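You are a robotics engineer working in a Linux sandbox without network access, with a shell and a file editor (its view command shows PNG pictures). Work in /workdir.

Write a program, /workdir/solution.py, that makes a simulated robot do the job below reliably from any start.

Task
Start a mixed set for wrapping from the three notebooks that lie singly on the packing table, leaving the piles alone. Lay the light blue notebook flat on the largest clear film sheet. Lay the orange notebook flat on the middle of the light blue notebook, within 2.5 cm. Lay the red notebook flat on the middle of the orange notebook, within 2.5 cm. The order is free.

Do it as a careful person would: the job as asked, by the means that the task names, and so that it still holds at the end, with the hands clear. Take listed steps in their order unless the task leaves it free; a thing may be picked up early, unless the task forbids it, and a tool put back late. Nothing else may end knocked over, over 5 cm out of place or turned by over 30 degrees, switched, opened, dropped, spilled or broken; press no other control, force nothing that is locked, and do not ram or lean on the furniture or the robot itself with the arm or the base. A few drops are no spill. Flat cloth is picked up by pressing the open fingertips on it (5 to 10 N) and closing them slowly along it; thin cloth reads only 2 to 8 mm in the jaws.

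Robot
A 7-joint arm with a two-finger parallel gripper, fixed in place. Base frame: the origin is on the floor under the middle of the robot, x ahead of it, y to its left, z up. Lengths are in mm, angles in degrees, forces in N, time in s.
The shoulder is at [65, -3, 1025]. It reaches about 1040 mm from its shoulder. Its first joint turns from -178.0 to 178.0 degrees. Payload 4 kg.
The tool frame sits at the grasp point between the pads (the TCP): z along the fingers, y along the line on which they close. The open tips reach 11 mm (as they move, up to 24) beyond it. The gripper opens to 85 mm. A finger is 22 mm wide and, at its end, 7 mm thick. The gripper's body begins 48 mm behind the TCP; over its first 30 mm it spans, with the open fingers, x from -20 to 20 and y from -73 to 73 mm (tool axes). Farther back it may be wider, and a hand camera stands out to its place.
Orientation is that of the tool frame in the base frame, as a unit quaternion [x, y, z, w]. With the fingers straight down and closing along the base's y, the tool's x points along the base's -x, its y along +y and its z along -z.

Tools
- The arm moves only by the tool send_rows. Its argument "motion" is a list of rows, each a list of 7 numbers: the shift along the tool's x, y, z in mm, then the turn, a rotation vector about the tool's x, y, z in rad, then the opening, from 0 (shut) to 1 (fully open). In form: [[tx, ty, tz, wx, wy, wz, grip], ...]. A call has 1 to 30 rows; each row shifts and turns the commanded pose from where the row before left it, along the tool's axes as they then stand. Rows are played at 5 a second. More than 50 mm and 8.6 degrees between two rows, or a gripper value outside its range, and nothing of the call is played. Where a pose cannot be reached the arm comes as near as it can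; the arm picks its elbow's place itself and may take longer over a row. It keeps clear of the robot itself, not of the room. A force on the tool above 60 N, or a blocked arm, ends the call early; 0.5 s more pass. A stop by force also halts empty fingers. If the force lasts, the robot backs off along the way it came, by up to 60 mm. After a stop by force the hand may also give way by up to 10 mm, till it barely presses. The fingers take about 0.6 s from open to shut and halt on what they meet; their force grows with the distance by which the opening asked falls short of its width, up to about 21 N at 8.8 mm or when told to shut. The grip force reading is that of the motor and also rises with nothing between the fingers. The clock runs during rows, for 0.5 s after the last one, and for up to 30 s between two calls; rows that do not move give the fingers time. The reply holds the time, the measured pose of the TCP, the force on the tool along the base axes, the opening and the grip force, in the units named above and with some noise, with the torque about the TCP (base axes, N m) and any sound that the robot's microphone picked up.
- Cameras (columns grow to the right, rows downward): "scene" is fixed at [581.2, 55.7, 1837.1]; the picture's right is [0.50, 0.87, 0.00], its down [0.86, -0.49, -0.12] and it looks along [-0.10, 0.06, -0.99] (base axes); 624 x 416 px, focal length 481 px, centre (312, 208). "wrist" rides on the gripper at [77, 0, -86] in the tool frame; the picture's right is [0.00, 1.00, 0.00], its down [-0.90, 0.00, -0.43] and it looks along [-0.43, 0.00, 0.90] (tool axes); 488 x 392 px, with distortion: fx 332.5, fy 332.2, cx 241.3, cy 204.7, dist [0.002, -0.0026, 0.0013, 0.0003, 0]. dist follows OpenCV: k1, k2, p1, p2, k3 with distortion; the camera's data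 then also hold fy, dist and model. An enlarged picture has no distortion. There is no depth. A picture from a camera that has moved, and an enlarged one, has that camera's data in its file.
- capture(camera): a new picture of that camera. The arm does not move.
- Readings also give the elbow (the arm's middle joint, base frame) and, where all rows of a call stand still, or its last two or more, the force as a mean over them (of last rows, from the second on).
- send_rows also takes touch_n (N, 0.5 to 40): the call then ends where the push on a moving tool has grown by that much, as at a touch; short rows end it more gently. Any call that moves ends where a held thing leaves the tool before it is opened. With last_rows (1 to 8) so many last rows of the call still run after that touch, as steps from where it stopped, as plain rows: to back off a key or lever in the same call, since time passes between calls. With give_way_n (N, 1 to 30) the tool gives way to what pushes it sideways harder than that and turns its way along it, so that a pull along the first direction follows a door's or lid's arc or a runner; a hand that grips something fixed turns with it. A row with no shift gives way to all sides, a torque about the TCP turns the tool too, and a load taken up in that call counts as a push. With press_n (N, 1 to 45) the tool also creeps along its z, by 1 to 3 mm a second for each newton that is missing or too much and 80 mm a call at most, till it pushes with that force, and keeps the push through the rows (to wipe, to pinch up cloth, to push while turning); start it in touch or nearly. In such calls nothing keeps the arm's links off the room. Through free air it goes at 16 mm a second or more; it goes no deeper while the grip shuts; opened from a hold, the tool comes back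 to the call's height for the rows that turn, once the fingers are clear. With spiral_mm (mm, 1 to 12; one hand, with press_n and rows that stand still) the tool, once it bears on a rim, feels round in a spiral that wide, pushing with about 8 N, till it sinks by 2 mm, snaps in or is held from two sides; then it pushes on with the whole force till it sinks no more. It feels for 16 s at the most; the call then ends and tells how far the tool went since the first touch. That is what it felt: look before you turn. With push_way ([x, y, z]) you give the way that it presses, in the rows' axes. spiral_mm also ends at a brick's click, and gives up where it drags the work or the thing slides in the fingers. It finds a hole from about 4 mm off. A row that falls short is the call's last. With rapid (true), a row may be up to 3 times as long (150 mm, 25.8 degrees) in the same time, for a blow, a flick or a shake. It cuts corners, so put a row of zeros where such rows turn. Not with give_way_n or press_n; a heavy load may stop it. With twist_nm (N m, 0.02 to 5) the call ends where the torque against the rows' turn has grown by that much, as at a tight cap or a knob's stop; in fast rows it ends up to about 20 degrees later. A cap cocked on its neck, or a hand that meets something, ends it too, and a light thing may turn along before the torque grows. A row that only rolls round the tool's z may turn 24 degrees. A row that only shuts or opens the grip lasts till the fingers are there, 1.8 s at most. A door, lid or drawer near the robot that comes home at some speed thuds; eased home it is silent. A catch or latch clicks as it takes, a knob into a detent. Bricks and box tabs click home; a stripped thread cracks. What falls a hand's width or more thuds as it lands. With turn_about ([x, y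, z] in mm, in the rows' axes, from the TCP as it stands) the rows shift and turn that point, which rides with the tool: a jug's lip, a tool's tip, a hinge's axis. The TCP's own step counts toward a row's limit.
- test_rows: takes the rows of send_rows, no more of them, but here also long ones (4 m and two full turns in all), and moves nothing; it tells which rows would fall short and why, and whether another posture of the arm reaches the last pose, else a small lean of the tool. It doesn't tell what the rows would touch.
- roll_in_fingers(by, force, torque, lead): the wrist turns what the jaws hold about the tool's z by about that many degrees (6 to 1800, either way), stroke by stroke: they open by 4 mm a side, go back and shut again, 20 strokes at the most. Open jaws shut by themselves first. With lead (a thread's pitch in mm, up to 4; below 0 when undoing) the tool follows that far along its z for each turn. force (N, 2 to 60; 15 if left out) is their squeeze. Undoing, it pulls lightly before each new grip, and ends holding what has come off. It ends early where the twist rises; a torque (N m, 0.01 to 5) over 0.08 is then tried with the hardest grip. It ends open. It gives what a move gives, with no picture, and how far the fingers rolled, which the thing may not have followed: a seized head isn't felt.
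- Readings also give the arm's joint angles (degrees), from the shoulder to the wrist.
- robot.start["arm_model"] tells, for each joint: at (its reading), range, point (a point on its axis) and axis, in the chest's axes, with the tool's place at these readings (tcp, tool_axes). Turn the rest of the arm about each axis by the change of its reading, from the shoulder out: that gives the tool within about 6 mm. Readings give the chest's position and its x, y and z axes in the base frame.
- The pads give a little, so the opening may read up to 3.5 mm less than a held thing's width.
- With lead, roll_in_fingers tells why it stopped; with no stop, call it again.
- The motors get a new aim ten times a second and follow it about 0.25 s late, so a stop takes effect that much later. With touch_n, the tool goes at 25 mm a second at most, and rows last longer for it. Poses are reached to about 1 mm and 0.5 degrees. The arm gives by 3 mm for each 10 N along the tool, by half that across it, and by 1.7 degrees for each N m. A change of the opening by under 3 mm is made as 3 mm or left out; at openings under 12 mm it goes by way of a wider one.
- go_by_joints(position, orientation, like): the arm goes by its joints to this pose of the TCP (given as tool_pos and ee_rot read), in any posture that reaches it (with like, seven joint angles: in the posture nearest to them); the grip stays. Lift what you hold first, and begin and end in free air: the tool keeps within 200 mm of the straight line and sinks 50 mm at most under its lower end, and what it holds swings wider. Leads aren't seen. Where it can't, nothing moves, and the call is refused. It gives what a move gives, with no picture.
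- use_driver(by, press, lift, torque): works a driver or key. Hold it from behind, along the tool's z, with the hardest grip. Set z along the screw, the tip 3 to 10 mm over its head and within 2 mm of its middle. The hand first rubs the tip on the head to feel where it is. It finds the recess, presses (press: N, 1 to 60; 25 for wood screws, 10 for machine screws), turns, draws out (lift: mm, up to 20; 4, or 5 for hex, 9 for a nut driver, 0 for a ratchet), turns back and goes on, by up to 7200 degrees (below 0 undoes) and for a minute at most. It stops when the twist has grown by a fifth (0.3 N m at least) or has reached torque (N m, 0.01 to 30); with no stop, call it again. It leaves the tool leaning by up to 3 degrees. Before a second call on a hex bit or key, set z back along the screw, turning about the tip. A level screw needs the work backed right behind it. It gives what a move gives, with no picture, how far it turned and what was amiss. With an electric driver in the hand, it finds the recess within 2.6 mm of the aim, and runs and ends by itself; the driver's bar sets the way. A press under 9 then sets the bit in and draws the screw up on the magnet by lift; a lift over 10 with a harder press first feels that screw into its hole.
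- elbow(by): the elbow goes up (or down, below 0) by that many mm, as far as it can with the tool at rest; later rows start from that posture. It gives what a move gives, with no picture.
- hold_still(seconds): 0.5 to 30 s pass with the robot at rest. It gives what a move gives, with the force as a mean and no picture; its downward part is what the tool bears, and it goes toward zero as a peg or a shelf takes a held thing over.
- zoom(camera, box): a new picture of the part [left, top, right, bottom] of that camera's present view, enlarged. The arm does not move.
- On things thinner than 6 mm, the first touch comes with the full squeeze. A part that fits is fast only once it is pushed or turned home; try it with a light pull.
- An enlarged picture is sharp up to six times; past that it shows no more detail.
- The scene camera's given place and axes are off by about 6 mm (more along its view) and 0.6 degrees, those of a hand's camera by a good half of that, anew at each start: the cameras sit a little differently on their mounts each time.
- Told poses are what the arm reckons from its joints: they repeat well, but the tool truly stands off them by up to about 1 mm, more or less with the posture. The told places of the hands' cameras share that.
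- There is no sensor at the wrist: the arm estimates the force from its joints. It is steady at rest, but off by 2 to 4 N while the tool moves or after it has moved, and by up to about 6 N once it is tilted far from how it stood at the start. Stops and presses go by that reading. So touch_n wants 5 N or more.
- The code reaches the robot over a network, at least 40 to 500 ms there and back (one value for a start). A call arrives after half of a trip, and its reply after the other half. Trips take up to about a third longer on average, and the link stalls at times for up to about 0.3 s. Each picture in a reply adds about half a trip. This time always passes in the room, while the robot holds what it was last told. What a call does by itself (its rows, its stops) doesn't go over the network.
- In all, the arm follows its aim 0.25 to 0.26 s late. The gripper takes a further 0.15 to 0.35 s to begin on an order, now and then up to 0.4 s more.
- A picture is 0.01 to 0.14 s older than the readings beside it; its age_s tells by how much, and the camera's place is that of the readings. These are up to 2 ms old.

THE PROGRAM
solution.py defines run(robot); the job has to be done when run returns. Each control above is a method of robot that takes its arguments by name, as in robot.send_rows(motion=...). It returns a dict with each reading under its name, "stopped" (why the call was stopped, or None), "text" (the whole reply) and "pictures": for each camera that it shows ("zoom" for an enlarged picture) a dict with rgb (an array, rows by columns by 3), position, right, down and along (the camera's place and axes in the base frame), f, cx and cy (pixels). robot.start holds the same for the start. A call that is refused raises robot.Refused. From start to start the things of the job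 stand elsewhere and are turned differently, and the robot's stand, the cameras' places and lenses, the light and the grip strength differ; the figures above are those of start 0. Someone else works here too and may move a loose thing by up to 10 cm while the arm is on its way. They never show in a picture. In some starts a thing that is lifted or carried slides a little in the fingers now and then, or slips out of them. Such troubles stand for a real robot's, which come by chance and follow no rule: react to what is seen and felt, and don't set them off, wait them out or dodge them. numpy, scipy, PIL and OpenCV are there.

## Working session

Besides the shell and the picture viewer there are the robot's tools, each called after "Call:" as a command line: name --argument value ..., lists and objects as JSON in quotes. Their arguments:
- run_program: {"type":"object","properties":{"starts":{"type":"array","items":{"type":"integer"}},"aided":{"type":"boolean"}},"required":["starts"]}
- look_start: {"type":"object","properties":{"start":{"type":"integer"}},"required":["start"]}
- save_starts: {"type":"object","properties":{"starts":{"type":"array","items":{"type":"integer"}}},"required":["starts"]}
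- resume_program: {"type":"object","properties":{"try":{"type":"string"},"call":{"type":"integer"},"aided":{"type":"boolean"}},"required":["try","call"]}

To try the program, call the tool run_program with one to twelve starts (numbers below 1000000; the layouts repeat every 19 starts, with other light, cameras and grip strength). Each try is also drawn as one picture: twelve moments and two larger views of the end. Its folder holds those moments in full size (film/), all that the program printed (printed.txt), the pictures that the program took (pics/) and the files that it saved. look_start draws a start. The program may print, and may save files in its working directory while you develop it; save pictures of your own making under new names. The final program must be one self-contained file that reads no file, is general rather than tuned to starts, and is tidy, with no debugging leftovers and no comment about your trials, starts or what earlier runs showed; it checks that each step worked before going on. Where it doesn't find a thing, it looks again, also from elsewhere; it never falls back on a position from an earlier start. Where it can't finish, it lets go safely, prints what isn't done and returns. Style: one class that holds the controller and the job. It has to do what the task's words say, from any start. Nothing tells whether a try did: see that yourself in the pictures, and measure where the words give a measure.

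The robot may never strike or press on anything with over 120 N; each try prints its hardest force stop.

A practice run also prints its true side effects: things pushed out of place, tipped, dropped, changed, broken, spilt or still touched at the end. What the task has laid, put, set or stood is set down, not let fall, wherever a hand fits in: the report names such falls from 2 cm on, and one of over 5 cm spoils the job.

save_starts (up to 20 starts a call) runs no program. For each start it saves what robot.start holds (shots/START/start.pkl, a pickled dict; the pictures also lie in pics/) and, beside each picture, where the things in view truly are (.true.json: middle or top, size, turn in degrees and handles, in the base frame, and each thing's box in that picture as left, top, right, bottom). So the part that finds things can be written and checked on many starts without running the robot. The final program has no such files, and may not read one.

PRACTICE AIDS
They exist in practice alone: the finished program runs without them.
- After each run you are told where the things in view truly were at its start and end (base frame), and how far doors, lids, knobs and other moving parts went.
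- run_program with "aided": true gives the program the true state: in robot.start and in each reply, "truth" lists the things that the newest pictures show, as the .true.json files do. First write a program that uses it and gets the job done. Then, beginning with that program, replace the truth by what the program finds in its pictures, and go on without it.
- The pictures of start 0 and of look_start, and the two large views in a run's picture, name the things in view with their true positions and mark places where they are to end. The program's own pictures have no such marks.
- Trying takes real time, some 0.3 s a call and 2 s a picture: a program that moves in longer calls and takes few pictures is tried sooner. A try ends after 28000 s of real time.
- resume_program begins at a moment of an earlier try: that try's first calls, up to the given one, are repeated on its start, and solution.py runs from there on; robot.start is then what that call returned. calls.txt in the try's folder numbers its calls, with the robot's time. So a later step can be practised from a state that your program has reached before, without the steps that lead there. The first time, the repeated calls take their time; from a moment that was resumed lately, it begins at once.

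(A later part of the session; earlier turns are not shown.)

View /workdir/dev/o.png

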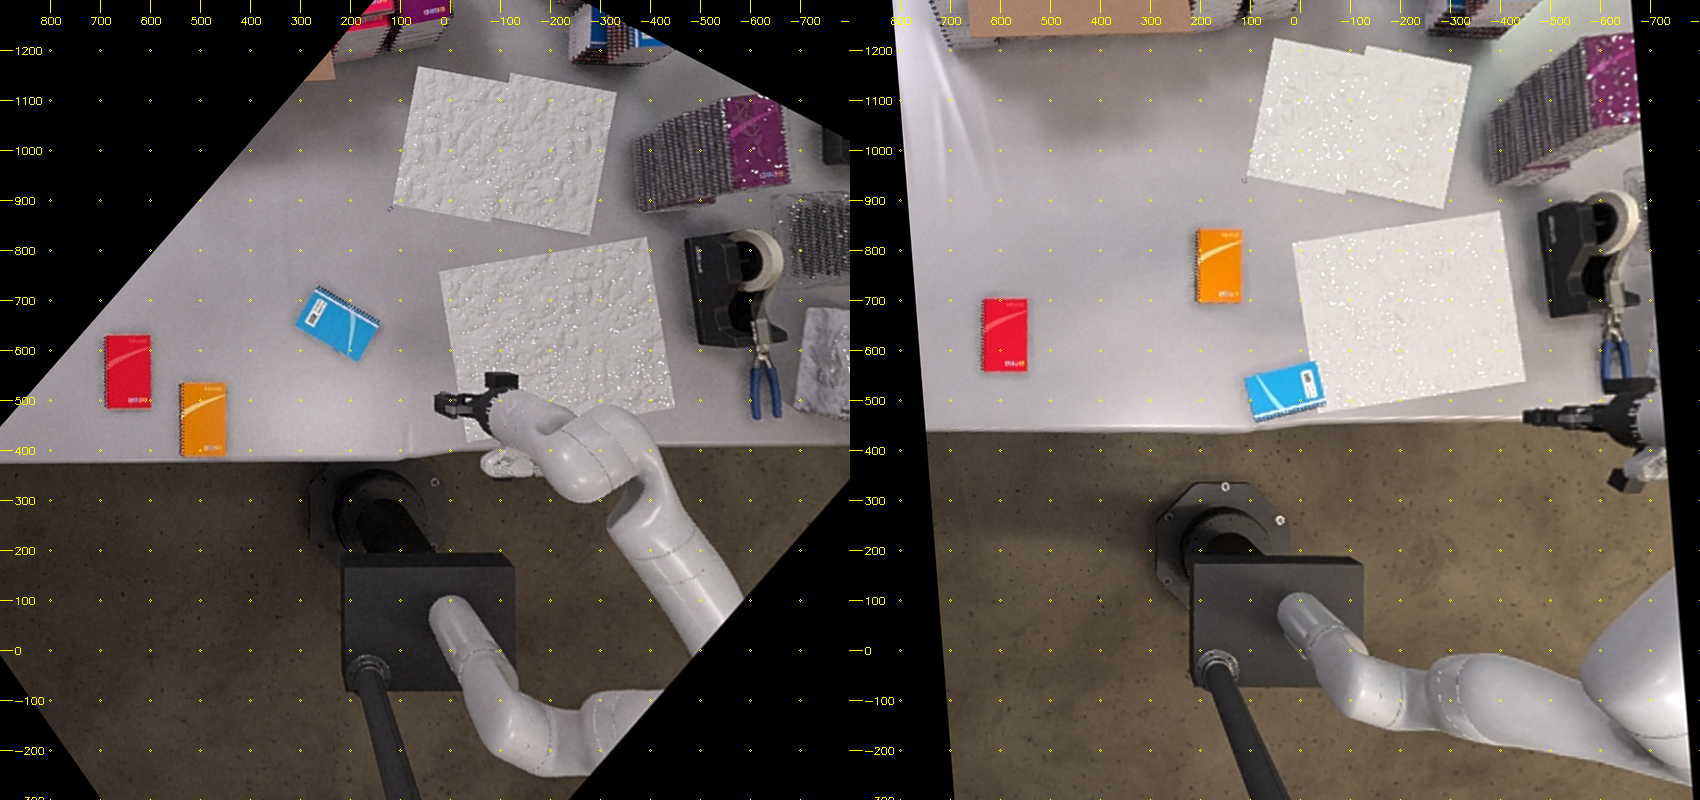

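```bash
cd /workdir; cat > dev/base.py <<'E'
import numpy as np, cv2, pickle
from scipy.spatial.transform import Rotation as Rot
np.set_printoptions(precision=1,suppress=True,linewidth=160)
def down(yaw):
    c,s=np.cos(np.radians(yaw)),np.sin(np.radians(yaw))
    return np.array([[-c,-s,0],[-s,c,0],[0,0,-1.]]).T
def side(az,pitch,cam):
    a,p=np.radians(az),np.radians(pitch)
    z=np.array([np.cos(a)*np.cos(p),np.sin(a)*np.cos(p),-np.sin(p)])
    x=cam*np.array([-np.sin(a),np.cos(a),0.])
    return np.array([x,np.cross(z,x),z]).T
class B:
    def __init__(s,robot):
        s.r=robot; s.g=1.0; s.take(robot.start); s.n=0
    def take(s,r):
        s.last=r; s.p=np.array(r['tool_pos'],float); s.R=Rot.from_quat(r['ee_rot']).as_matrix(); return r
    def show(s,tag=''):
        r=s.last
        print(tag,'t',r['time'],'p',s.p,'z',np.round(s.R[:,2],3).tolist(),'F',r['wrist_force'],'w',r['width'],r['finger_force'],'q',r['joint angles'],'stop',r['stopped'])
    def rows(s,poses,step=40,turn=8):
        p,R=s.p,s.R; out=[]
        for P,Q in poses:
            P=np.array(P,float); Q=R if Q is None else Q
            rv=Rot.from_matrix(R.T@Q).as_rotvec()
            n=max(1,int(np.ceil(max(np.linalg.norm(P-p)/step,np.degrees(np.linalg.norm(rv))/turn))))
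            d=(P-p)/n; dR=Rot.from_rotvec(rv/n).as_matrix()
            for i in range(n):
                out.append([*map(float,R.T@d),*map(float,rv/n),s.g]); R=R@dR
            p=P
        return out
    def path(s,poses,step=40,turn=8,**k):
        rows=s.rows(poses,step,turn)
        for i in range(0,len(rows),30):
            r=s.take(s.r.send_rows(motion=rows[i:i+30],**k))
            if r['stopped']: break
        return r
    def move(s,P,Q=None,step=40,turn=8,**k): return s.path([(P,Q)],step,turn,**k)
    def grip(s,g,n=2):
        s.g=g; return s.take(s.r.send_rows(motion=[[0,0,0,0,0,0,g]]*n))
    def joints(s,P,Q,like=None):
        k={} if like is None else {'like':[float(v) for v in like]}
        return s.take(s.r.go_by_joints(position=[float(v) for v in P],orientation=Rot.from_matrix(Q).as_quat().tolist(),**k))
    def cap(s,c): return s.r.capture(camera=c)
    def truth(s):
        r=s.r.capture(camera='scene')
        return {t['name']:t for t in r['truth']} if isinstance(r['truth'],list) else r['truth']
E
cat > dev/e1.py <<'E'
def run(robot):
    b=B(robot)
    print(robot.start.keys()); print(robot.start['truth'])
    r=b.move([400,420,900],down(0)); b.show('a'); print(r['text'], r['pictures'].keys())
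    b.cap('wrist')
    b.grip(0,4); b.show('closed')
    b.move([480,420,810]); b.show()
    r=b.move([480,420,770],step=3,touch_n=6); b.show('table'); print(r['text'])
    b.take(robot.hold_still(seconds=.5)); b.show('hold')
    b.move([480,420,810]); b.show()
    for y in (250,420,600):
      for z in (780,760):
        b.move([340,y,810]); b.move([340,y,z]); b.show()
        b.move([420,y,z],step=4,touch_n=6); b.show(f'edge {y} {z}')
        b.move([340,y,z]); b.move([340,y,810])
    b.move([340,420,1000]); b.grip(1,4)
    b.move([450,300,1100]); b.cap('wrist'); b.show()
    b.move([450,-200,1150]); b.cap('wrist'); b.show()
    b.move([650,-200,1250]); b.cap('wrist'); b.show()
E
cat dev/base.py dev/e1.py > solution.py
```

```text
(no output)
```

Call:
run_program --starts '[0]' --aided true

```text
start 0: the program ran to its end; ended at 80 s after 45 calls; force stops 0; side effects: none; picture: runs/002_start0/film.png
truly, at the start (base frame, mm): light blue notebook middle [562.0, 105.0, 763.0], turned 171.0 degrees; wrapping film middle [625.0, -208.0, 760.0], its own corners [[422.0, -28.0, 760.0], [487.0, -442.0, 760.0], [828.0, -388.0, 760.0], [763.0, 26.0, 760.0]], 100% lying open; orange notebook middle [662.0, 342.0, 764.0], turned -90.0 degrees; red notebook middle [645.0, 590.0, 764.0], turned -90.0 degrees
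truly, at the end (base frame, mm): light blue notebook middle [562.0, 105.0, 763.0], turned 171.0 degrees; wrapping film middle [625.0, -208.0, 760.0], its own corners [[422.0, -28.0, 760.0], [487.0, -442.0, 760.0], [828.0, -388.0, 760.0], [763.0, 26.0, 760.0]], 100% lying open; orange notebook middle [662.0, 342.0, 764.0], turned -90.0 degrees; red notebook middle [645.0, 590.0, 764.0], turned -90.0 degrees
truly, parts that move: cover of the light blue notebook turns from 0 (shut) to 170 (open) degrees: -0 at the start, -0 to -0 on the way, -0 at the end
1 q [38.0, 37.5, -5.1, 120.2, 8.2, 22.6, 130.5] stop None
edge 250 760 t 27.5 p [373.4 249.6 760. ] z [-0.004, -0.002, -1.0] F [0.4, 0.4, -1.9] w 0.0 16.7 q [34.7, 39.2, -5.2, 115.0, 7.4, 26.3, 134.9] stop stopped in row 11: the force on the tool changed by as much as was asked; the commanded pose now lies on the row's line, as far along as the tool got
 t 33.4 p [340.2 420.6 779.6] z [-0.002, -0.002, -1.0] F [0.7, 0.2, -0.7] w 0.0 17.0 q [53.2, 45.0, -4.8, 93.3, 5.0, 42.0, 119.8] stop None
edge 420 780 t 36.6 p [373.3 419.6 779.9] z [-0.002, -0.0, -1.0] F [1.6, 0.8, -0.4] w 0.0 16.3 q [49.7, 46.7, -5.6, 89.2, 5.8, 44.4, 122.4] stop stopped in row 11: the force on the tool changed by as much as was asked; the commanded pose now lies on the row's line, as far along as the tool got
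 t 41.7 p [340.3 420.5 760.5] z [0.0, 0.0, -1.0] F [1.1, 1.6, -0.5] w 0.0 16.6 q [53.1, 47.0, -5.0, 93.8, 5.7, 39.5, 119.3] stop None
edge 420 760 t 44.7 p [373.2 419.8 760.3] z [0.0, 0.0, -1.0] F [-0.3, 0.6, -1.0] w 0.0 16.5 q [49.7, 48.7, -5.8, 89.7, 6.5, 42.0, 121.8] stop stopped in row 10: the force on the tool changed by as much as was asked; the commanded pose now lies on the row's line, as far along as the tool got
 t 50.6 p [340.6 599.3 780. ] z [0.0, -0.002, -1.0] F [-0.1, 2.1, -1.1] w 0.0 16.4 q [62.5, 63.2, -6.1, 50.7, 5.9, 66.4, 112.4] stop None
edge 600 780 t 53.8 p [373.5 600.  779.5] z [-0.002, -0.0, -1.0] F [-1.5, 1.1, 0.5] w 0.0 16.3 q [60.2, 65.8, -6.5, 44.9, 6.3, 69.6, 115.1] stop stopped in row 11: the force on the tool changed by as much as was asked; the commanded pose now lies on the row's line, as far along as the tool got
 t 59.1 p [339.7 600.2 759.8] z [0.0, 0.0, -1.0] F [0.5, 1.6, -0.8] w 0.0 16.3 q [62.2, 64.8, -7.2, 51.3, 7.2, 64.3, 111.7] stop None
edge 600 760 t 62.5 p [373.3 601.5 760.7] z [0.0, 0.0, -1.0] F [0.8, 1.4, -0.8] w 0.0 16.3 q [59.9, 67.3, -7.6, 45.1, 7.5, 67.9, 114.5] stop stopped in row 12: the force on the tool changed by as much as was asked; the commanded pose now lies on the row's line, as far along as the tool got
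 t 72.6 p [ 449.4  298.7 1101.1] z [0.0, 0.0, -1.0] F [-0.5, 0.5, -0.5] w 85.0 0.2 q [32.8, 25.2, -7.9, 64.3, 3.3, 90.7, 140.3] stop None
 t 77.4 p [ 449.6 -200.9 1149.6] z [0.002, 0.0, -1.0] F [1.8, 1.5, -1.5] w 85.0 0.0 q [-66.0, 36.8, -84.6, 65.2, 38.5, 106.5, 175.5] stop None
 t 79.5 p [ 507.3 -198.7 1177.1] z [-0.0, 0.004, -1.0] F [1.2, 1.1, -1.2] w 85.0 0.1 q [-50.3, 43.2, -85.7, 46.4, 50.2, 117.7, 175.7] stop None
```

```bash
cd /workdir; ls runs/002_start0 runs/002_start0/pics; head -c 4500 runs/002_start0/printed.txt
```

```text
runs/002_start0:
calls.txt
film
film.png
pics
printed.txt
solution.py

runs/002_start0/pics:
000_scene.json
000_scene.png
000_wrist.json
000_wrist.png
002_wrist.json
002_wrist.png
053_wrist.json
053_wrist.png
056_wrist.json
056_wrist.png
058_wrist.json
058_wrist.png
dict_keys(['stopped', 'text', 'time', 'tool_pos', 'ee_rot', 'wrist_force', 'wrist_torque', 'width', 'finger_force', 'joint angles', 'elbow', 'chest position', 'chest axes', 'truth', 'pictures', 'arm_model'])
[{'name': 'light blue notebook', 'centre': [562.0, 105.0, 763.0], 'size': [94.0, 146.0, 7.0], 'yaw': 171.0, 'tilt': 0, 'foot_top_z': [760.0, 767.0]}, {'name': 'wrapping film', 'centre': [625.0, -208.0, 760.0], 'corners': [[828.0, -388.0, 760.0], [763.0, 26.0, 760.0], [422.0, -28.0, 760.0], [487.0, -442.0, 760.0]], 'top_z': 760.0, 'own_corners': [[422.0, -28.0, 760.0], [487.0, -442.0, 760.0], [828.0, -388.0, 760.0], [763.0, 26.0, 760.0]], 'lies_open': 1.0}, {'name': 'orange notebook', 'centre': [662.0, 342.0, 764.0], 'size': [94.0, 146.0, 7.0], 'yaw': -90.0, 'tilt': 0, 'foot_top_z': [760.0, 767.0]}, {'name': 'red notebook', 'centre': [645.0, 590.0, 764.0], 'size': [94.0, 146.0, 7.0], 'yaw': -90.0, 'tilt': 0, 'foot_top_z': [760.0, 767.0]}]
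a t 1.5 p [400.2 419.7 899.8] z [-0.004, 0.0, -1.0] F [0.7, 0.6, 0.1] w 85.0 0.1 q [47.9, 38.7, -5.0, 78.9, 3.4, 62.7, 126.7] stop None
time: 1.5
tool_pos: [400.2, 419.7, 899.8]
ee_rot: [0.0, 1.0, 0.0, -0.002]
wrist_force: [0.7, 0.6, 0.1]
wrist_torque: [-0.08, -0.01, 0.06]
width: 85.0
finger_force: 0.1
joint angles: [47.9, 38.7, -5.0, 78.9, 3.4, 62.7, 126.7]
elbow: [239.9, 190.9, 1353.9]
joints allow a turn about the tool's z of: [350.0, -90.0]
chest position: [-0.2, -0.0, 1024.7]
chest axes: [[1.0, 0.0, 0.0], [0.0, 1.0, 0.0], [0.0, 0.0, 1.0]] dict_keys([])
closed t 4.7 p [400.  419.7 900.1] z [0.0, 0.002, -1.0] F [0.7, 0.8, 0.3] w 0.0 16.8 q [48.0, 38.6, -4.9, 79.1, 3.5, 62.5, 126.5] stop None
 t 6.5 p [480.5 420.7 810.2] z [-0.002, 0.002, -1.0] F [0.9, 1.4, -1.9] w 0.0 16.2 q [42.9, 51.6, -3.9, 70.7, 3.5, 57.8, 132.8] stop None
table t 9.8 p [480.1 419.1 784.4] z [0.0, 0.0, -1.0] F [1.2, 1.8, -0.1] w 0.0 16.4 q [42.7, 53.5, -4.1, 72.1, 4.1, 54.6, 132.5] stop stopped in row 12: the force on the tool changed by as much as was asked; the commanded pose now lies on the row's line, as far along as the tool got
time: 9.8
tool_pos: [480.1, 419.1, 784.4]
ee_rot: [0.0, 1.0, 0.0, 0.0]
wrist_force: [1.2, 1.8, -0.1]
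wrist_torque: [-0.32, 0.0, 0.29]
width: 0.0
finger_force: 16.4
joint angles: [42.7, 53.5, -4.1, 72.1, 4.1, 54.6, 132.5]
elbow: [312.1, 225.0, 1276.0]
joints allow a turn about the tool's z of: [350.0, -70.0]
chest position: [-0.2, -0.0, 1024.7]
chest axes: [[1.0, 0.0, 0.0], [0.0, 1.0, 0.0], [0.0, 0.0, 1.0]]
stopped in row 12: the force on the tool changed by as much as was asked; the commanded pose now lies on the row's line, as far along as the tool got
hold t 11.2 p [480.1 419.3 784.4] z [0.0, 0.002, -1.0] F [1.4, 2.1, -0.4] w 0.0 15.9 q [42.7, 53.5, -4.1, 72.1, 4.0, 54.5, 132.5] stop None
 t 12.4 p [480.4 420.2 809. ] z [0.002, 0.002, -1.0] F [1.5, 0.8, -0.8] w 0.0 16.3 q [42.6, 51.6, -4.5, 71.0, 4.2, 57.5, 132.4] stop None
 t 15.9 p [340.3 250.2 779.5] z [0.0, 0.0, -1.0] F [-1.0, 0.8, -0.4] w 0.0 16.7 q [37.8, 34.7, -5.2, 119.4, 6.8, 26.1, 131.9] stop None
edge 250 780 t 19.1 p [373.3 250.  779.6] z [-0.006, -0.002, -1.0] F [-0.4, 0.3, 0.5] w 0.0 16.2 q [34.5, 36.6, -5.3, 114.3, 6.1, 29.7, 136.1] stop stopped in row 11: the force on the tool changed by as much as was asked; the commanded pose now lies on the row's line, as far along as the tool got
 t 24.2 p [339.1 249.3 759.6] z [0.002, 0.0, -1.0] F [1.0, 0.3, -0.9] w 0.0 16.1 q [38.0, 37.5, -5.1, 120.2, 8.2, 22.6, 130.5] stop None
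edge 250 760 t 27.5 p [373.4 249.6 760. ] z [-0.004, -0.002, -1.0] F [0.4, 0.4, -1.9] w 0.0 16.7 q [34.7, 39.2, -5.2, 115.0, 7.4, 26.3, 134.9] stop stopped in row 11: the force on the tool changed by as much as was asked; the commanded pose now lies on the row's line, as far along as the tool got
 t 33.4 p [340.2 420.6 779.6] z [-0.002, -0.002, -1.0] F [0.7, 0.2, -0.7] w 0.0 17.0 q [53.2, 45.0, -4.8, 93.3, 5.0, 42.0, 119.8] stop None
edge 420 780 t 36.6 p [373.3 419.6 779.9] z [-0.002, -0.0, -1.0] F [1.6, 0.8, -0.4] w 0.0 16.3 q [49.7, 46.7, -5.6, 89.2, 5.8, 44.4, 122.4] stop stopped in row 11: the force on the tool changed by as much as was asked; the commanded pose now lies on the row's line, as far along as the tool got
 t 41.7 p [340.3 420.5 760.5] z [0.0, 0.0, -1.0] F [1.1, 1.6, -0.5] w 0.0 16.6 q [53.1, 47.0, -5.0, 93.8, 5.7, 39.5, 119.3] stop None
edge 420 760 t 44.7 p [373.2 419.8 760.3] z [0.0, 0.0, -1.0] F [-0.3, 0.6, -1.0] w 0.0 16.5 q [49.7, 48.7, -5.8, 89.7, 6.5, 42.0, 121.8] stop s
```

```bash
cd /workdir; cat > dev/cat.py <<'E'
import sys,cv2,numpy as np
n=int(sys.argv[1]); ims=[cv2.imread(f) for f in sys.argv[2:]]
h=max(i.shape[0] for i in ims); w=max(i.shape[1] for i in ims)
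ims=[cv2.copyMakeBorder(i,0,h-i.shape[0],0,w-i.shape[1],0) for i in ims]
while len(ims)%n: ims.append(ims[0]*0)
cv2.imwrite('/workdir/dev/o.png',np.vstack([np.hstack(ims[i:i+n]) for i in range(0,len(ims),n)]))
E
cd runs/002_start0/pics; python3 ../../../dev/cat.py 2 002_wrist.png 053_wrist.png 056_wrist.png 058_wrist.png
```

```text
(no output)
```

View /workdir/dev/o.png

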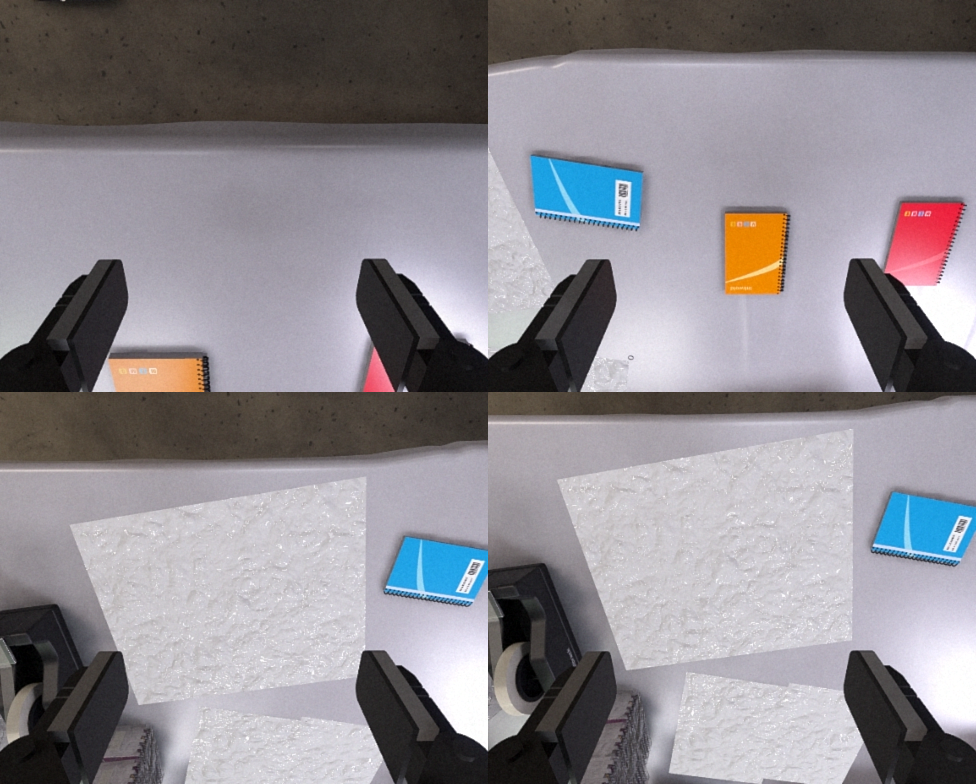

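```bash
cd /workdir; cat > dev/kin.py <<'E'
import pickle,numpy as np
from scipy.spatial.transform import Rotation as Rot
from scipy.optimize import least_squares
from base import down,side
M=pickle.load(open('/workdir/shots/0/start.pkl','rb'))['arm_model']
C=np.array([0,0,1024.8]); at=np.array(M['at']); PT=np.array(M['point'])+C; AX=np.array(M['axis']); AX/=np.linalg.norm(AX,axis=1)[:,None]
RG=np.array(M['range']); T0=np.array(M['tcp'])+C; R0=np.array(M['tool_axes']).T
def fk(q):
    R=np.eye(3);t=np.zeros(3);pts=[]
    for i in range(7):
        pts.append(R@PT[i]+t)
        Ri=Rot.from_rotvec(AX[i]*np.radians(q[i]-at[i])).as_matrix()
        t=t+R@(PT[i]-Ri@PT[i]); R=R@Ri
    return R@T0+t,R@R0,np.array(pts)
def ik(P,Q,q0,w=0.01):
    def f(q):
        p,R,_=fk(q); return np.r_[p-P,300*Rot.from_matrix(R.T@Q).as_rotvec(),w*(q-q0)]
    r=least_squares(f,np.clip(q0,RG[:,0]+1,RG[:,1]-1),bounds=(RG[:,0],RG[:,1])); return r.x,np.linalg.norm(r.fun[:6])
if __name__=='__main__':
    for e in (335,435,485):
      for y,az in ((400,0),(500,0),(300,-30),(550,30)):
        for cam in (1,-1):
            Q=side(az,0,cam); P=np.array([e-30,y,764.])
            best=None
            for q7 in (-120,0,120):
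              for q5,q6 in ((80,90),(-80,-90),(-80,90),(80,-90)):
                q,err=ik(P,Q,np.array([80,50,0,100,q5,q6,q7.__float__()]),0.02)
                if err<1 and (best is None or q[5]>0 and best[0][5]<0): best=(q,err)
            if best: print(e,y,az,cam,best[0].round(),'elbow',fk(best[0])[2][3].round(),'wrist',fk(best[0])[2][5].round())
            else: print(e,y,az,cam,None)
E
cd dev; python3 kin.py
```

```text
335 400 0 1 [ 95.  83.  -5.  99.  84.  94. -93.] elbow [  26.  416. 1076.] wrist [ -4. 400. 764.]
335 400 0 -1 [94. 83. -6. 99. 85. 96. 87.] elbow [  35.  417. 1076.] wrist [ -4. 400. 764.]
335 500 0 1 [ 96.  84.  -3.  80.  85.  94. -75.] elbow [  25.  417. 1066.] wrist [ -4. 500. 764.]
335 500 0 -1 [ 95.  84.  -4.  80.  86.  95. 105.] elbow [  30.  418. 1066.] wrist [ -4. 500. 764.]
335 300 -30 1 [ 86.  84. -11.  90.  64. 102. -89.] elbow [  98.  417. 1070.] wrist [ 37. 455. 764.]
335 300 -30 -1 [ 81.  85. -17.  90.  68. 108.  88.] elbow [ 130.  413. 1062.] wrist [ 37. 455. 764.]
335 550 30 1 [ 98.  83.   7. 101. 113.  85. -96.] elbow [   4.  414. 1076.] wrist [ 37. 395. 764.]
335 550 30 -1 [103.  83.  12. 101. 110.  80.  81.] elbow [ -28.  409. 1071.] wrist [ 37. 395. 764.]
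435 400 0 1 [ 87.  83.   2. 100.  94.  88. -93.] elbow [  90.  416. 1078.] wrist [ 95. 400. 764.]
435 400 0 -1 [ 87.  83.   3. 100.  93.  87.  87.] elbow [  85.  417. 1078.] wrist [ 95. 400. 764.]
435 500 0 1 [ 88.  84.   3.  81.  92.  86. -75.] elbow [  83.  418. 1067.] wrist [ 95. 500. 764.]
435 500 0 -1 [ 88.  84.   3.  81.  92.  86. 105.] elbow [  81.  418. 1067.] wrist [ 95. 500. 764.]
435 300 -30 1 [ 77.  83.  -4.  89.  73.  96. -84.] elbow [ 157.  407. 1074.] wrist [137. 455. 764.]
435 300 -30 -1 [ 75.  84.  -8.  89.  75. 100.  95.] elbow [ 176.  402. 1071.] wrist [137. 455. 764.]
435 550 30 1 [  89.   84.   13.  100.  124.   81. -100.] elbow [  72.  418. 1071.] wrist [137. 395. 764.]
435 550 30 -1 [ 96.  85.  22. 100. 120.  73.  75.] elbow [  25.  418. 1057.] wrist [137. 395. 764.]
485 400 0 1 [ 82.  83.   6.  99.  99.  84. -93.] elbow [ 121.  413. 1077.] wrist [145. 400. 764.]
485 400 0 -1 [84. 83.  8. 99. 97. 82. 87.] elbow [ 109.  415. 1076.] wrist [145. 400. 764.]
485 500 0 1 [ 84.  84.   6.  79.  95.  83. -74.] elbow [ 111.  416. 1065.] wrist [145. 500. 764.]
485 500 0 -1 [ 84.  84.   7.  79.  94.  82. 106.] elbow [ 107.  416. 1065.] wrist [145. 500. 764.]
485 300 -30 1 [ 73.  83.  -1.  87.  77.  93. -81.] elbow [ 184.  399. 1073.] wrist [187. 455. 764.]
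485 300 -30 -1 [72. 84. -4. 87. 79. 96. 99.] elbow [ 198.  395. 1073.] wrist [187. 455. 764.]
485 550 30 1 [  85.   84.   17.   98.  129.   78. -102.] elbow [ 106.  416. 1067.] wrist [187. 395. 764.]
485 550 30 -1 [ 92.  87.  26.  98. 124.  70.  72.] elbow [  53.  420. 1048.] wrist [187. 395. 764.]
```

```bash
cd /workdir; cat >> dev/base.py <<'E'
def lean(az,l):
    a,l=np.radians(az),np.radians(l)
    u=np.array([np.cos(a),np.sin(a),0]); up=np.array([0,0,1.])
    z=u*np.sin(l)-up*np.cos(l); x=u*np.cos(l)+up*np.sin(l)
    return np.array([x,np.cross(z,x),z]).T
def tipz(w): return 11.2-44+np.sqrt(57.5**2-(37-(85.4-w)/2)**2)
def tr(b,n):
    t=b.truth().get(n)
    print('   TRUE',n,None if t is None else {k:t.get(k) for k in('centre','yaw','tilt','foot_top_z')}); return t
E
cat > dev/e2.py <<'E'
def run(robot):
    b=B(robot); N='orange notebook'; E=384.3
    t=[t for t in robot.start['truth'] if t['name']==N][0]; c=np.array(t['centre'])
    Q=lean(0,0)
    b.joints([c[0],c[1],900],Q,like=[40,50,0,70,0,60,-50]); b.show('over')
    b.cap('wrist')
    b.grip(50/85); b.move([c[0],c[1],767+tipz(50)+8]); b.show()
    b.move([c[0],c[1],767+tipz(50)-8],step=3,touch_n=6); b.show('touch')
    b.take(robot.send_rows(motion=[[0,0,0,0,0,0,b.g]]*4,press_n=10)); b.show('press')
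    r=b.move([E+28,450,b.p[2]],step=20,press_n=10); b.show('dragged'); print(r['text'][-300:])
    b.move(b.p+[0,0,100]); b.show(); b.cap('wrist')
    t=tr(b,N); c=np.array(t['centre'])
    b.grip(35/85)
    Q=side(0,0,1)
    b.joints([E-110,c[1],880],Q,like=[75,80,-20,90,80,100,-85]); b.show('side')
    b.move([E-110,c[1],764.5]); b.show(); b.cap('wrist')
    b.move([E-32,c[1],764.5],step=20); b.show(); b.cap('wrist'); b.cap('scene')
    b.grip(0,4); b.show('grip'); tr(b,N)
    b.move(b.p+[0,0,30],step=15); b.show(); tr(b,N); b.cap('wrist')
    b.move([E+20,c[1],880],side(0,35,1)); b.show(); tr(b,N)
    b.move([560,100,900],side(-50,35,1)); b.show(); tr(b,N); b.cap('wrist')
    p=robot.start['pictures']['scene']; d=b.p-p['position']; u=p['cx']+p['f']*(d@p['right'])/(d@p['along']); v=p['cy']+p['f']*(d@p['down'])/(d@p['along'])
    robot.zoom(camera='scene',box=[int(u-90),int(v-90),int(u+150),int(v+70)])
E
cat dev/base.py dev/e2.py > solution.py
```

```text
(no output)
```

Call:
run_program --starts '[0]' --aided true

```text
start 0: the program ran to its end; ended at 51 s after 28 calls; force stops 0; side effects: set is still touched; set doesn't lie flat; picture: runs/003_start0/film.png
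truly, at the start (base frame, mm): light blue notebook middle [562.0, 105.0, 763.0], turned 171.0 degrees; wrapping film middle [625.0, -208.0, 760.0], its own corners [[422.0, -28.0, 760.0], [487.0, -442.0, 760.0], [828.0, -388.0, 760.0], [763.0, 26.0, 760.0]], 100% lying open; orange notebook middle [662.0, 342.0, 764.0], turned -90.0 degrees; red notebook middle [645.0, 590.0, 764.0], turned -90.0 degrees
truly, at the end (base frame, mm): light blue notebook middle [562.0, 105.0, 763.0], turned 171.0 degrees; wrapping film middle [625.0, -208.0, 760.0], its own corners [[422.0, -28.0, 760.0], [487.0, -442.0, 760.0], [828.0, -388.0, 760.0], [763.0, 26.0, 760.0]], 100% lying open; orange notebook middle [595.0, 61.0, 863.0], turned -139.0 degrees; red notebook middle [645.0, 590.0, 764.0], turned -90.0 degrees; cover of the light blue notebook middle [558.0, 106.0, 767.0], turned to -0.0 degrees (shut 0.0, open 170.0)
truly, parts that move: cover of the light blue notebook turns from 0 (shut) to 170 (open) degrees: -0 at the start, -0 to -0 on the way, -0 at the end
50.3 0.4 q [34.8, 68.1, 19.0, 38.5, -18.3, 75.2, -22.6] stop stopped in row 6: the force on the tool changed by as much as was asked; the commanded pose now lies on the row's line, as far along as the tool got
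press t 16.1 p [662.  341.6 788.2] z [0.002, 0.004, -1.0] F [-1.0, -0.1, 10.2] w 51.1 1.6 q [34.8, 68.0, 18.9, 38.8, -18.3, 74.9, -22.6] stop None
dragged t 19.9 p [416.6 449.9 788.2] z [0.006, 0.004, -1.0] F [4.1, 1.2, 9.8] w 51.1 2.2 q [61.3, 51.3, 18.2, 78.1, -17.5, 53.0, -39.0] stop None
, 0.06]
width: 51.1
finger_force: 2.2
joint angles: [61.3, 51.3, 18.2, 78.1, -17.5, 53.0, -39.0]
elbow: [223.0, 286.0, 1285.9]
joints allow a turn about the tool's z of: [160.0, -260.0]
chest position: [-0.3, -0.2, 1024.7]
chest axes: [[1.0, 0.0, 0.0001], [0.0, 1.0, 0.0002], [-0.0001, -0.0002, 1.0]]
 t 21.6 p [412.8 449.1 880.5] z [0.002, 0.0, -1.0] F [0.2, 0.9, -1.3] w 50.3 0.0 q [61.9, 44.1, 19.4, 73.5, -14.8, 64.8, -41.3] stop None
   TRUE orange notebook {'centre': [417.0, 448.0, 764.0], 'yaw': -90.0, 'tilt': 0, 'foot_top_z': [760.0, 767.0]}
side t 31.1 p [274.3 448.3 879.6] z [1.0, -0.004, -0.004] F [-1.2, 0.8, -2.2] w 35.1 0.1 q [93.6, 68.4, -12.2, 99.2, 84.1, 102.5, -78.7] stop None
 t 32.8 p [274.3 447.4 765. ] z [1.0, 0.002, 0.008] F [-1.9, 1.2, -3.1] w 35.1 0.1 q [97.1, 83.7, -7.0, 89.4, 83.1, 98.2, -83.9] stop None
 t 35.3 p [353.4 447.9 763.6] z [1.0, -0.002, 0.002] F [0.7, 1.4, -3.0] w 35.1 0.0 q [90.3, 83.1, -2.3, 91.2, 89.6, 92.5, -84.4] stop None
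grip t 39.1 p [353.  448.  763.6] z [1.0, -0.0, 0.002] F [0.5, 2.2, -2.3] w 7.0 20.6 q [90.3, 83.1, -2.4, 91.2, 89.6, 92.5, -84.4] stop None
   TRUE orange notebook {'centre': [417.0, 448.0, 764.0], 'yaw': -90.0, 'tilt': 0, 'foot_top_z': [760.0, 768.0]}
 t 41.1 p [352.9 448.3 793.7] z [1.0, 0.0, -0.002] F [-0.4, 1.2, -3.7] w 7.0 20.8 q [90.3, 78.9, -2.5, 94.5, 89.5, 92.4, -83.5] stop None
   TRUE orange notebook {'centre': [417.0, 449.0, 793.0], 'yaw': -90.0, 'tilt': 0, 'foot_top_z': [790.0, 797.0]}
 t 44.8 p [403.7 447.6 880.4] z [0.821, -0.002, -0.571] F [1.7, 1.1, -2.8] w 7.0 20.8 q [68.6, 45.7, -15.1, 104.0, 84.6, 64.6, -53.2] stop None
   TRUE orange notebook {'centre': [457.0, 448.0, 844.0], 'yaw': -90.0, 'tilt': 35, 'foot_top_z': [799.0, 888.0]}
 t 48.6 p [561.3 100.  900.2] z [0.529, -0.626, -0.573] F [0.8, 2.1, -1.9] w 7.0 20.6 q [38.8, 41.2, -3.1, 105.9, 70.0, 63.3, -52.6] stop None
   TRUE orange notebook {'centre': [595.0, 61.0, 863.0], 'yaw': -140.0, 'tilt': 35, 'foot_top_z': [818.0, 908.0]}
```

View /workdir/runs/003_start0/film.png

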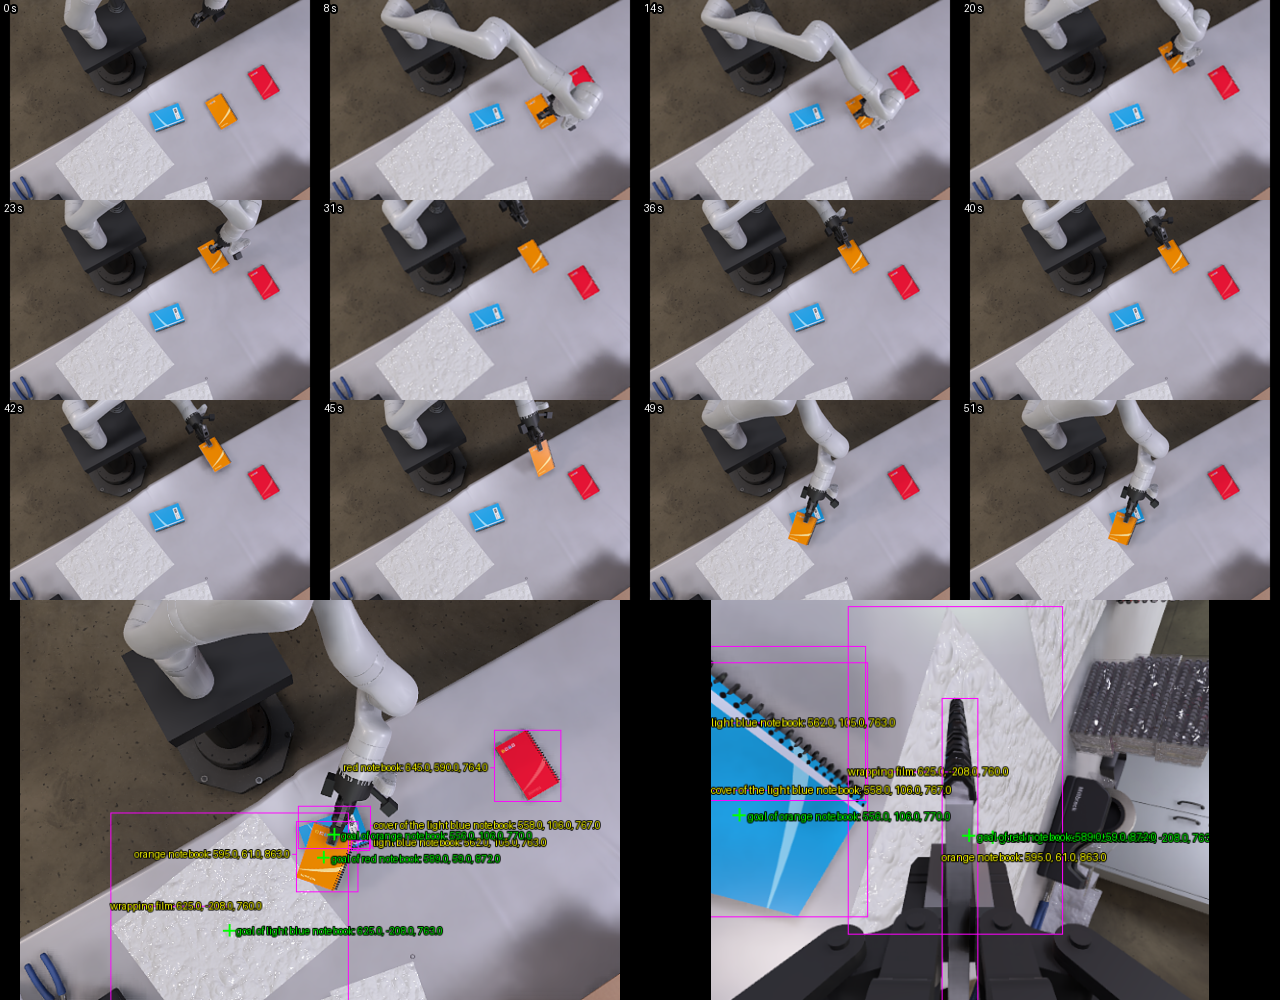

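```bash
cd /workdir/runs/003_start0; cat calls.txt | cut -c1-120; head -3 printed.txt; ls pics/*.png; cd pics; python3 ../../../dev/cat.py 3 $(ls *wrist.png | sed -n '2,5p;7p') $(ls *zoom*.png)
```

```text
1 8.2 s go_by_joints
2 8.7 s capture
3 10.7 s send_rows
4 12.2 s send_rows
5 14.4 s send_rows
6 16.1 s send_rows
7 19.9 s send_rows
8 21.6 s send_rows
9 22.1 s capture
10 22.9 s capture
11 24.9 s send_rows
12 31.1 s go_by_joints
13 32.8 s send_rows
14 33.2 s capture
15 35.3 s send_rows
16 35.8 s capture
17 36.5 s capture
18 39.1 s send_rows
19 39.6 s capture
20 41.1 s send_rows
21 41.6 s capture
22 42.4 s capture
23 44.8 s send_rows
24 45.4 s capture
25 48.6 s send_rows
26 49.1 s capture
27 49.8 s capture
28 50.5 s zoom
over t 8.2 p [662.1 341.9 900. ] z [0.0, 0.004, -1.0] F [1.3, 1.3, 0.3] w 85.0 0.1 q [33.6, 63.9, 20.3, 26.9, -18.4, 90.6, -24.6] stop None
 t 12.2 p [662.6 341.7 797.9] z [0.0, 0.006, -1.0] F [2.1, 0.4, 0.5] w 50.3 0.1 q [34.7, 67.5, 19.1, 38.1, -18.4, 76.1, -22.6] stop None
touch t 14.4 p [661.9 341.8 788.5] z [0.0, 0.002, -1.0] F [1.7, 1.0, 0.2] w 50.3 0.4 q [34.8, 68.1, 19.0, 38.5, -18.3, 75.2, -22.6] stop stopped in row 6: the force on the tool changed by as much as was asked; the commanded pose now lies on the row's line, as far along as the tool got
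pics/000_scene.png
pics/000_wrist.png
pics/003_wrist.png
pics/012_wrist.png
pics/013_scene.png
pics/018_wrist.png
pics/020_wrist.png
pics/021_scene.png
pics/023_scene.png
pics/025_scene.png
pics/026_wrist.png
pics/028_scene.png
pics/030_scene.png
pics/031_wrist.png
pics/032_zoom.png
```

View /workdir/dev/o.png

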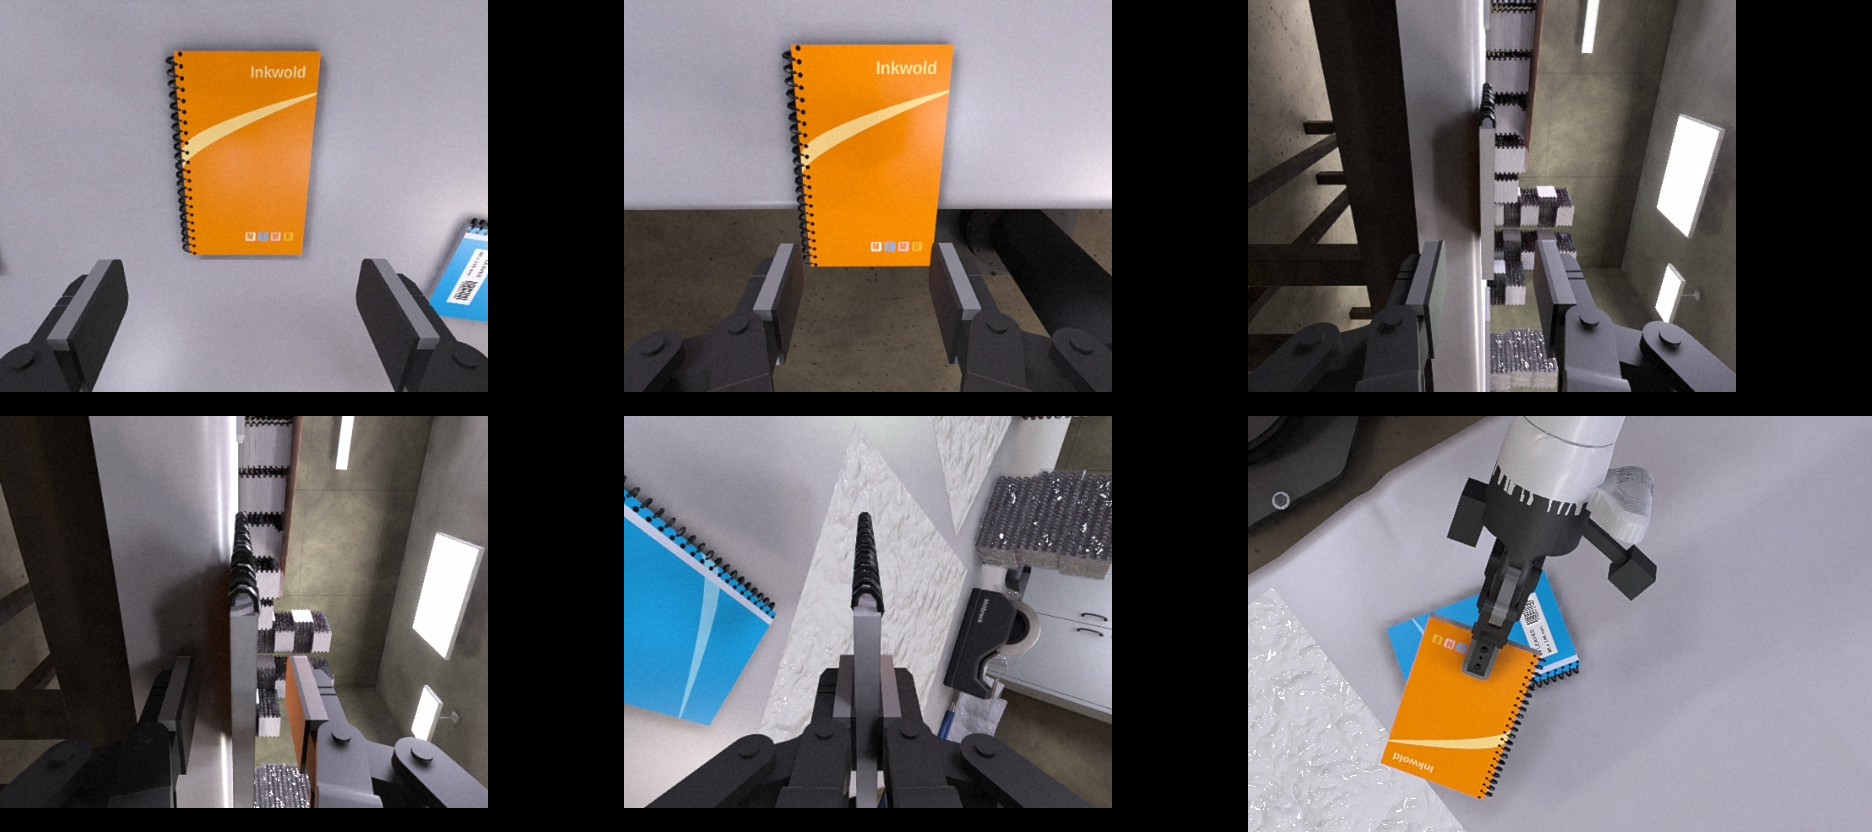

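```bash
cd /workdir; cat >> dev/base.py <<'E'
def lay(b,c,az,zs,N,d=64,log=True):
    up=np.array([0,0,1.]); u=np.array([np.cos(np.radians(az)),np.sin(np.radians(az)),0])
    F=np.array([c[0],c[1],zs])+73*u
    th0=22; Q=side(az,th0,1); n=-Q[:,1] if Q[2,1]<0 else Q[:,1]
    P=F-(d+73)*Q[:,2]+3.5*n
    b.move(P+[0,0,25],Q); b.show('above')
    b.move(P,Q,step=8); b.show('down')
    if log: tr(b,N)
    s0=tipz(7)-(d-73)
    poses=[];ws=[]
    for k in np.linspace(0,1,11)[1:]:
        th=th0+(42-th0)*k; w=7+(40-7)*min(1,k*1.5); s=s0+(14-s0)*k
        h1=2.5+7.5*np.cos(np.radians(42))+14*np.sin(np.radians(42))
        h=146*np.sin(np.radians(th0))*(1-k)+h1*k
        Np=F-u*np.sqrt(146**2-h*h)+up*h
        Q=side(az,th,1); n=-Q[:,1] if Q[2,1]<0 else Q[:,1]
        poses.append((Np-(tipz(w)-s)*Q[:,2]+w/2*n,Q)); ws.append(w)
    for part in (slice(0,5),slice(5,10)):
        rows=b.rows(poses[part])
        for r,w in zip(rows,ws[part]): r[6]=w/85
        b.g=rows[-1][6]
        b.take(b.r.send_rows(motion=rows)); b.show('lower')
        if log: tr(b,N); b.cap('wrist')
    b.move(b.p-u*25,step=4); b.show('out')
    if log: tr(b,N); b.cap('wrist')
    b.move(b.p-u*10+up*80); b.show('up'); tr(b,N)
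E
cat > dev/e3.py <<'E'
def run(robot):
    b=B(robot); N='orange notebook'; b.g=0
    b.move([580,-120,900],side(-60,25,1))
    lay(b,[625,-208],-60,760.7,N)
    print(b.truth()['wrapping film'])
E
cat dev/base.py dev/e3.py > solution.py
```

```text
(no output)
```

Call:
resume_program --try "003_start0" --call 27 --aided true

```text
start 0: the program ran to its end; ended at 73 s after 16 calls; force stops 0; side effects: none; picture: runs/004_start0/film.png
truly, at the start (base frame, mm): light blue notebook middle [562.0, 105.0, 763.0], turned 171.0 degrees; wrapping film middle [625.0, -208.0, 760.0], its own corners [[422.0, -28.0, 760.0], [487.0, -442.0, 760.0], [828.0, -388.0, 760.0], [763.0, 26.0, 760.0]], 100% lying open; orange notebook middle [662.0, 342.0, 764.0], turned -90.0 degrees; red notebook middle [645.0, 590.0, 764.0], turned -90.0 degrees
truly, at the end (base frame, mm): light blue notebook middle [562.0, 105.0, 763.0], turned 171.0 degrees; wrapping film middle [625.0, -208.0, 760.0], its own corners [[421.0, -28.0, 760.0], [488.0, -443.0, 760.0], [829.0, -388.0, 760.0], [762.0, 27.0, 760.0]], 100% lying open; orange notebook middle [632.0, -218.0, 764.0], turned -150.0 degrees; red notebook middle [645.0, 590.0, 764.0], turned -90.0 degrees; cover of the light blue notebook middle [558.0, 106.0, 767.0], turned to -0.0 degrees (shut 0.0, open 170.0); strip of tape middle [637.0, -533.0, 854.0], turned -82.0 degrees; tape dispenser middle [724.0, -521.0, 828.0], turned -82.0 degrees; tape roll middle [774.0, -514.0, 846.0], turned to -0.0 degrees (shut 0.0, open 360.0); folded film sheet middle [996.0, -195.0, 760.0], its own corners [[873.0, -65.0, 760.0], [873.0, -65.0, 761.0], [1158.0, -120.0, 760.0], [1158.0, -120.0, 760.0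]], 52% lying open
truly, parts that move: cover of the light blue notebook turns from 0 (shut) to 170 (open) degrees: -0 at the start, -0 to -0 on the way, -0 at the end; tape roll turns from 0 (shut) to 360 (open) degrees: -0 at the start, -0 to -0 on the way, -0 at the end
above t 55.2 p [ 598.6 -162.6  840.3] z [0.464, -0.802, -0.376] F [-0.4, 2.8, -0.9] w 7.0 20.7 q [20.9, 55.5, 12.4, 114.3, 100.9, 55.4, -81.3] stop None
down t 57.8 p [ 598.1 -163.   815.3] z [0.462, -0.804, -0.375] F [0.5, 1.6, -1.4] w 7.0 20.3 q [20.8, 59.3, 12.1, 113.3, 101.8, 56.0, -84.0] stop None
   TRUE orange notebook {'centre': [628.0, -214.0, 791.0], 'yaw': -150.0, 'tilt': 22, 'foot_top_z': [760.0, 822.0]}
lower t 60.5 p [ 594.7 -156.1  810.2] z [0.431, -0.733, -0.527] F [0.6, 2.4, -1.9] w 31.6 0.1 q [16.6, 52.9, 9.6, 114.0, 100.3, 47.3, -76.2] stop None
   TRUE orange notebook {'centre': [626.0, -208.0, 783.0], 'yaw': -150.0, 'tilt': 15, 'foot_top_z': [760.0, 805.0]}
lower t 63.9 p [ 592.6 -151.7  798.7] z [0.37, -0.646, -0.668] F [1.8, 3.2, -2.7] w 40.6 0.0 q [11.4, 48.8, 7.1, 111.9, 92.9, 38.4, -63.6] stop None
   TRUE orange notebook {'centre': [632.0, -218.0, 764.0], 'yaw': -150.0, 'tilt': 0, 'foot_top_z': [760.0, 767.0]}
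out t 67.8 p [ 580.2 -129.1  798.6] z [0.37, -0.646, -0.668] F [0.6, 2.2, -0.5] w 40.6 0.0 q [14.0, 48.3, 6.0, 113.7, 91.4, 40.2, -65.3] stop None
   TRUE orange notebook {'centre': [632.0, -218.0, 764.0], 'yaw': -150.0, 'tilt': 0, 'foot_top_z': [760.0, 767.0]}
up t 71.0 p [ 574.5 -121.   878.8] z [0.369, -0.645, -0.669] F [1.2, 3.3, -1.5] w 40.6 0.0 q [13.7, 37.1, 3.8, 113.6, 79.2, 43.4, -48.7] stop None
   TRUE orange notebook {'centre': [632.0, -218.0, 764.0], 'yaw': -150.0, 'tilt': 0, 'foot_top_z': [760.0, 767.0]}
{'name': 'wrapping film', 'centre': [625.0, -208.0, 760.0], 'corners': [[829.0, -388.0, 760.0], [762.0, 27.0, 760.0], [421.0, -28.0, 760.0], [488.0, -443.0, 760.0]], 'top_z': 760.0, 'own_corners': [[421.0, -28.0, 760.0], [488.0, -443.0, 760.0], [829.0, -388.0, 760.0], [762.0, 27.0, 760.0]], 'lies_open': 1.0}
```

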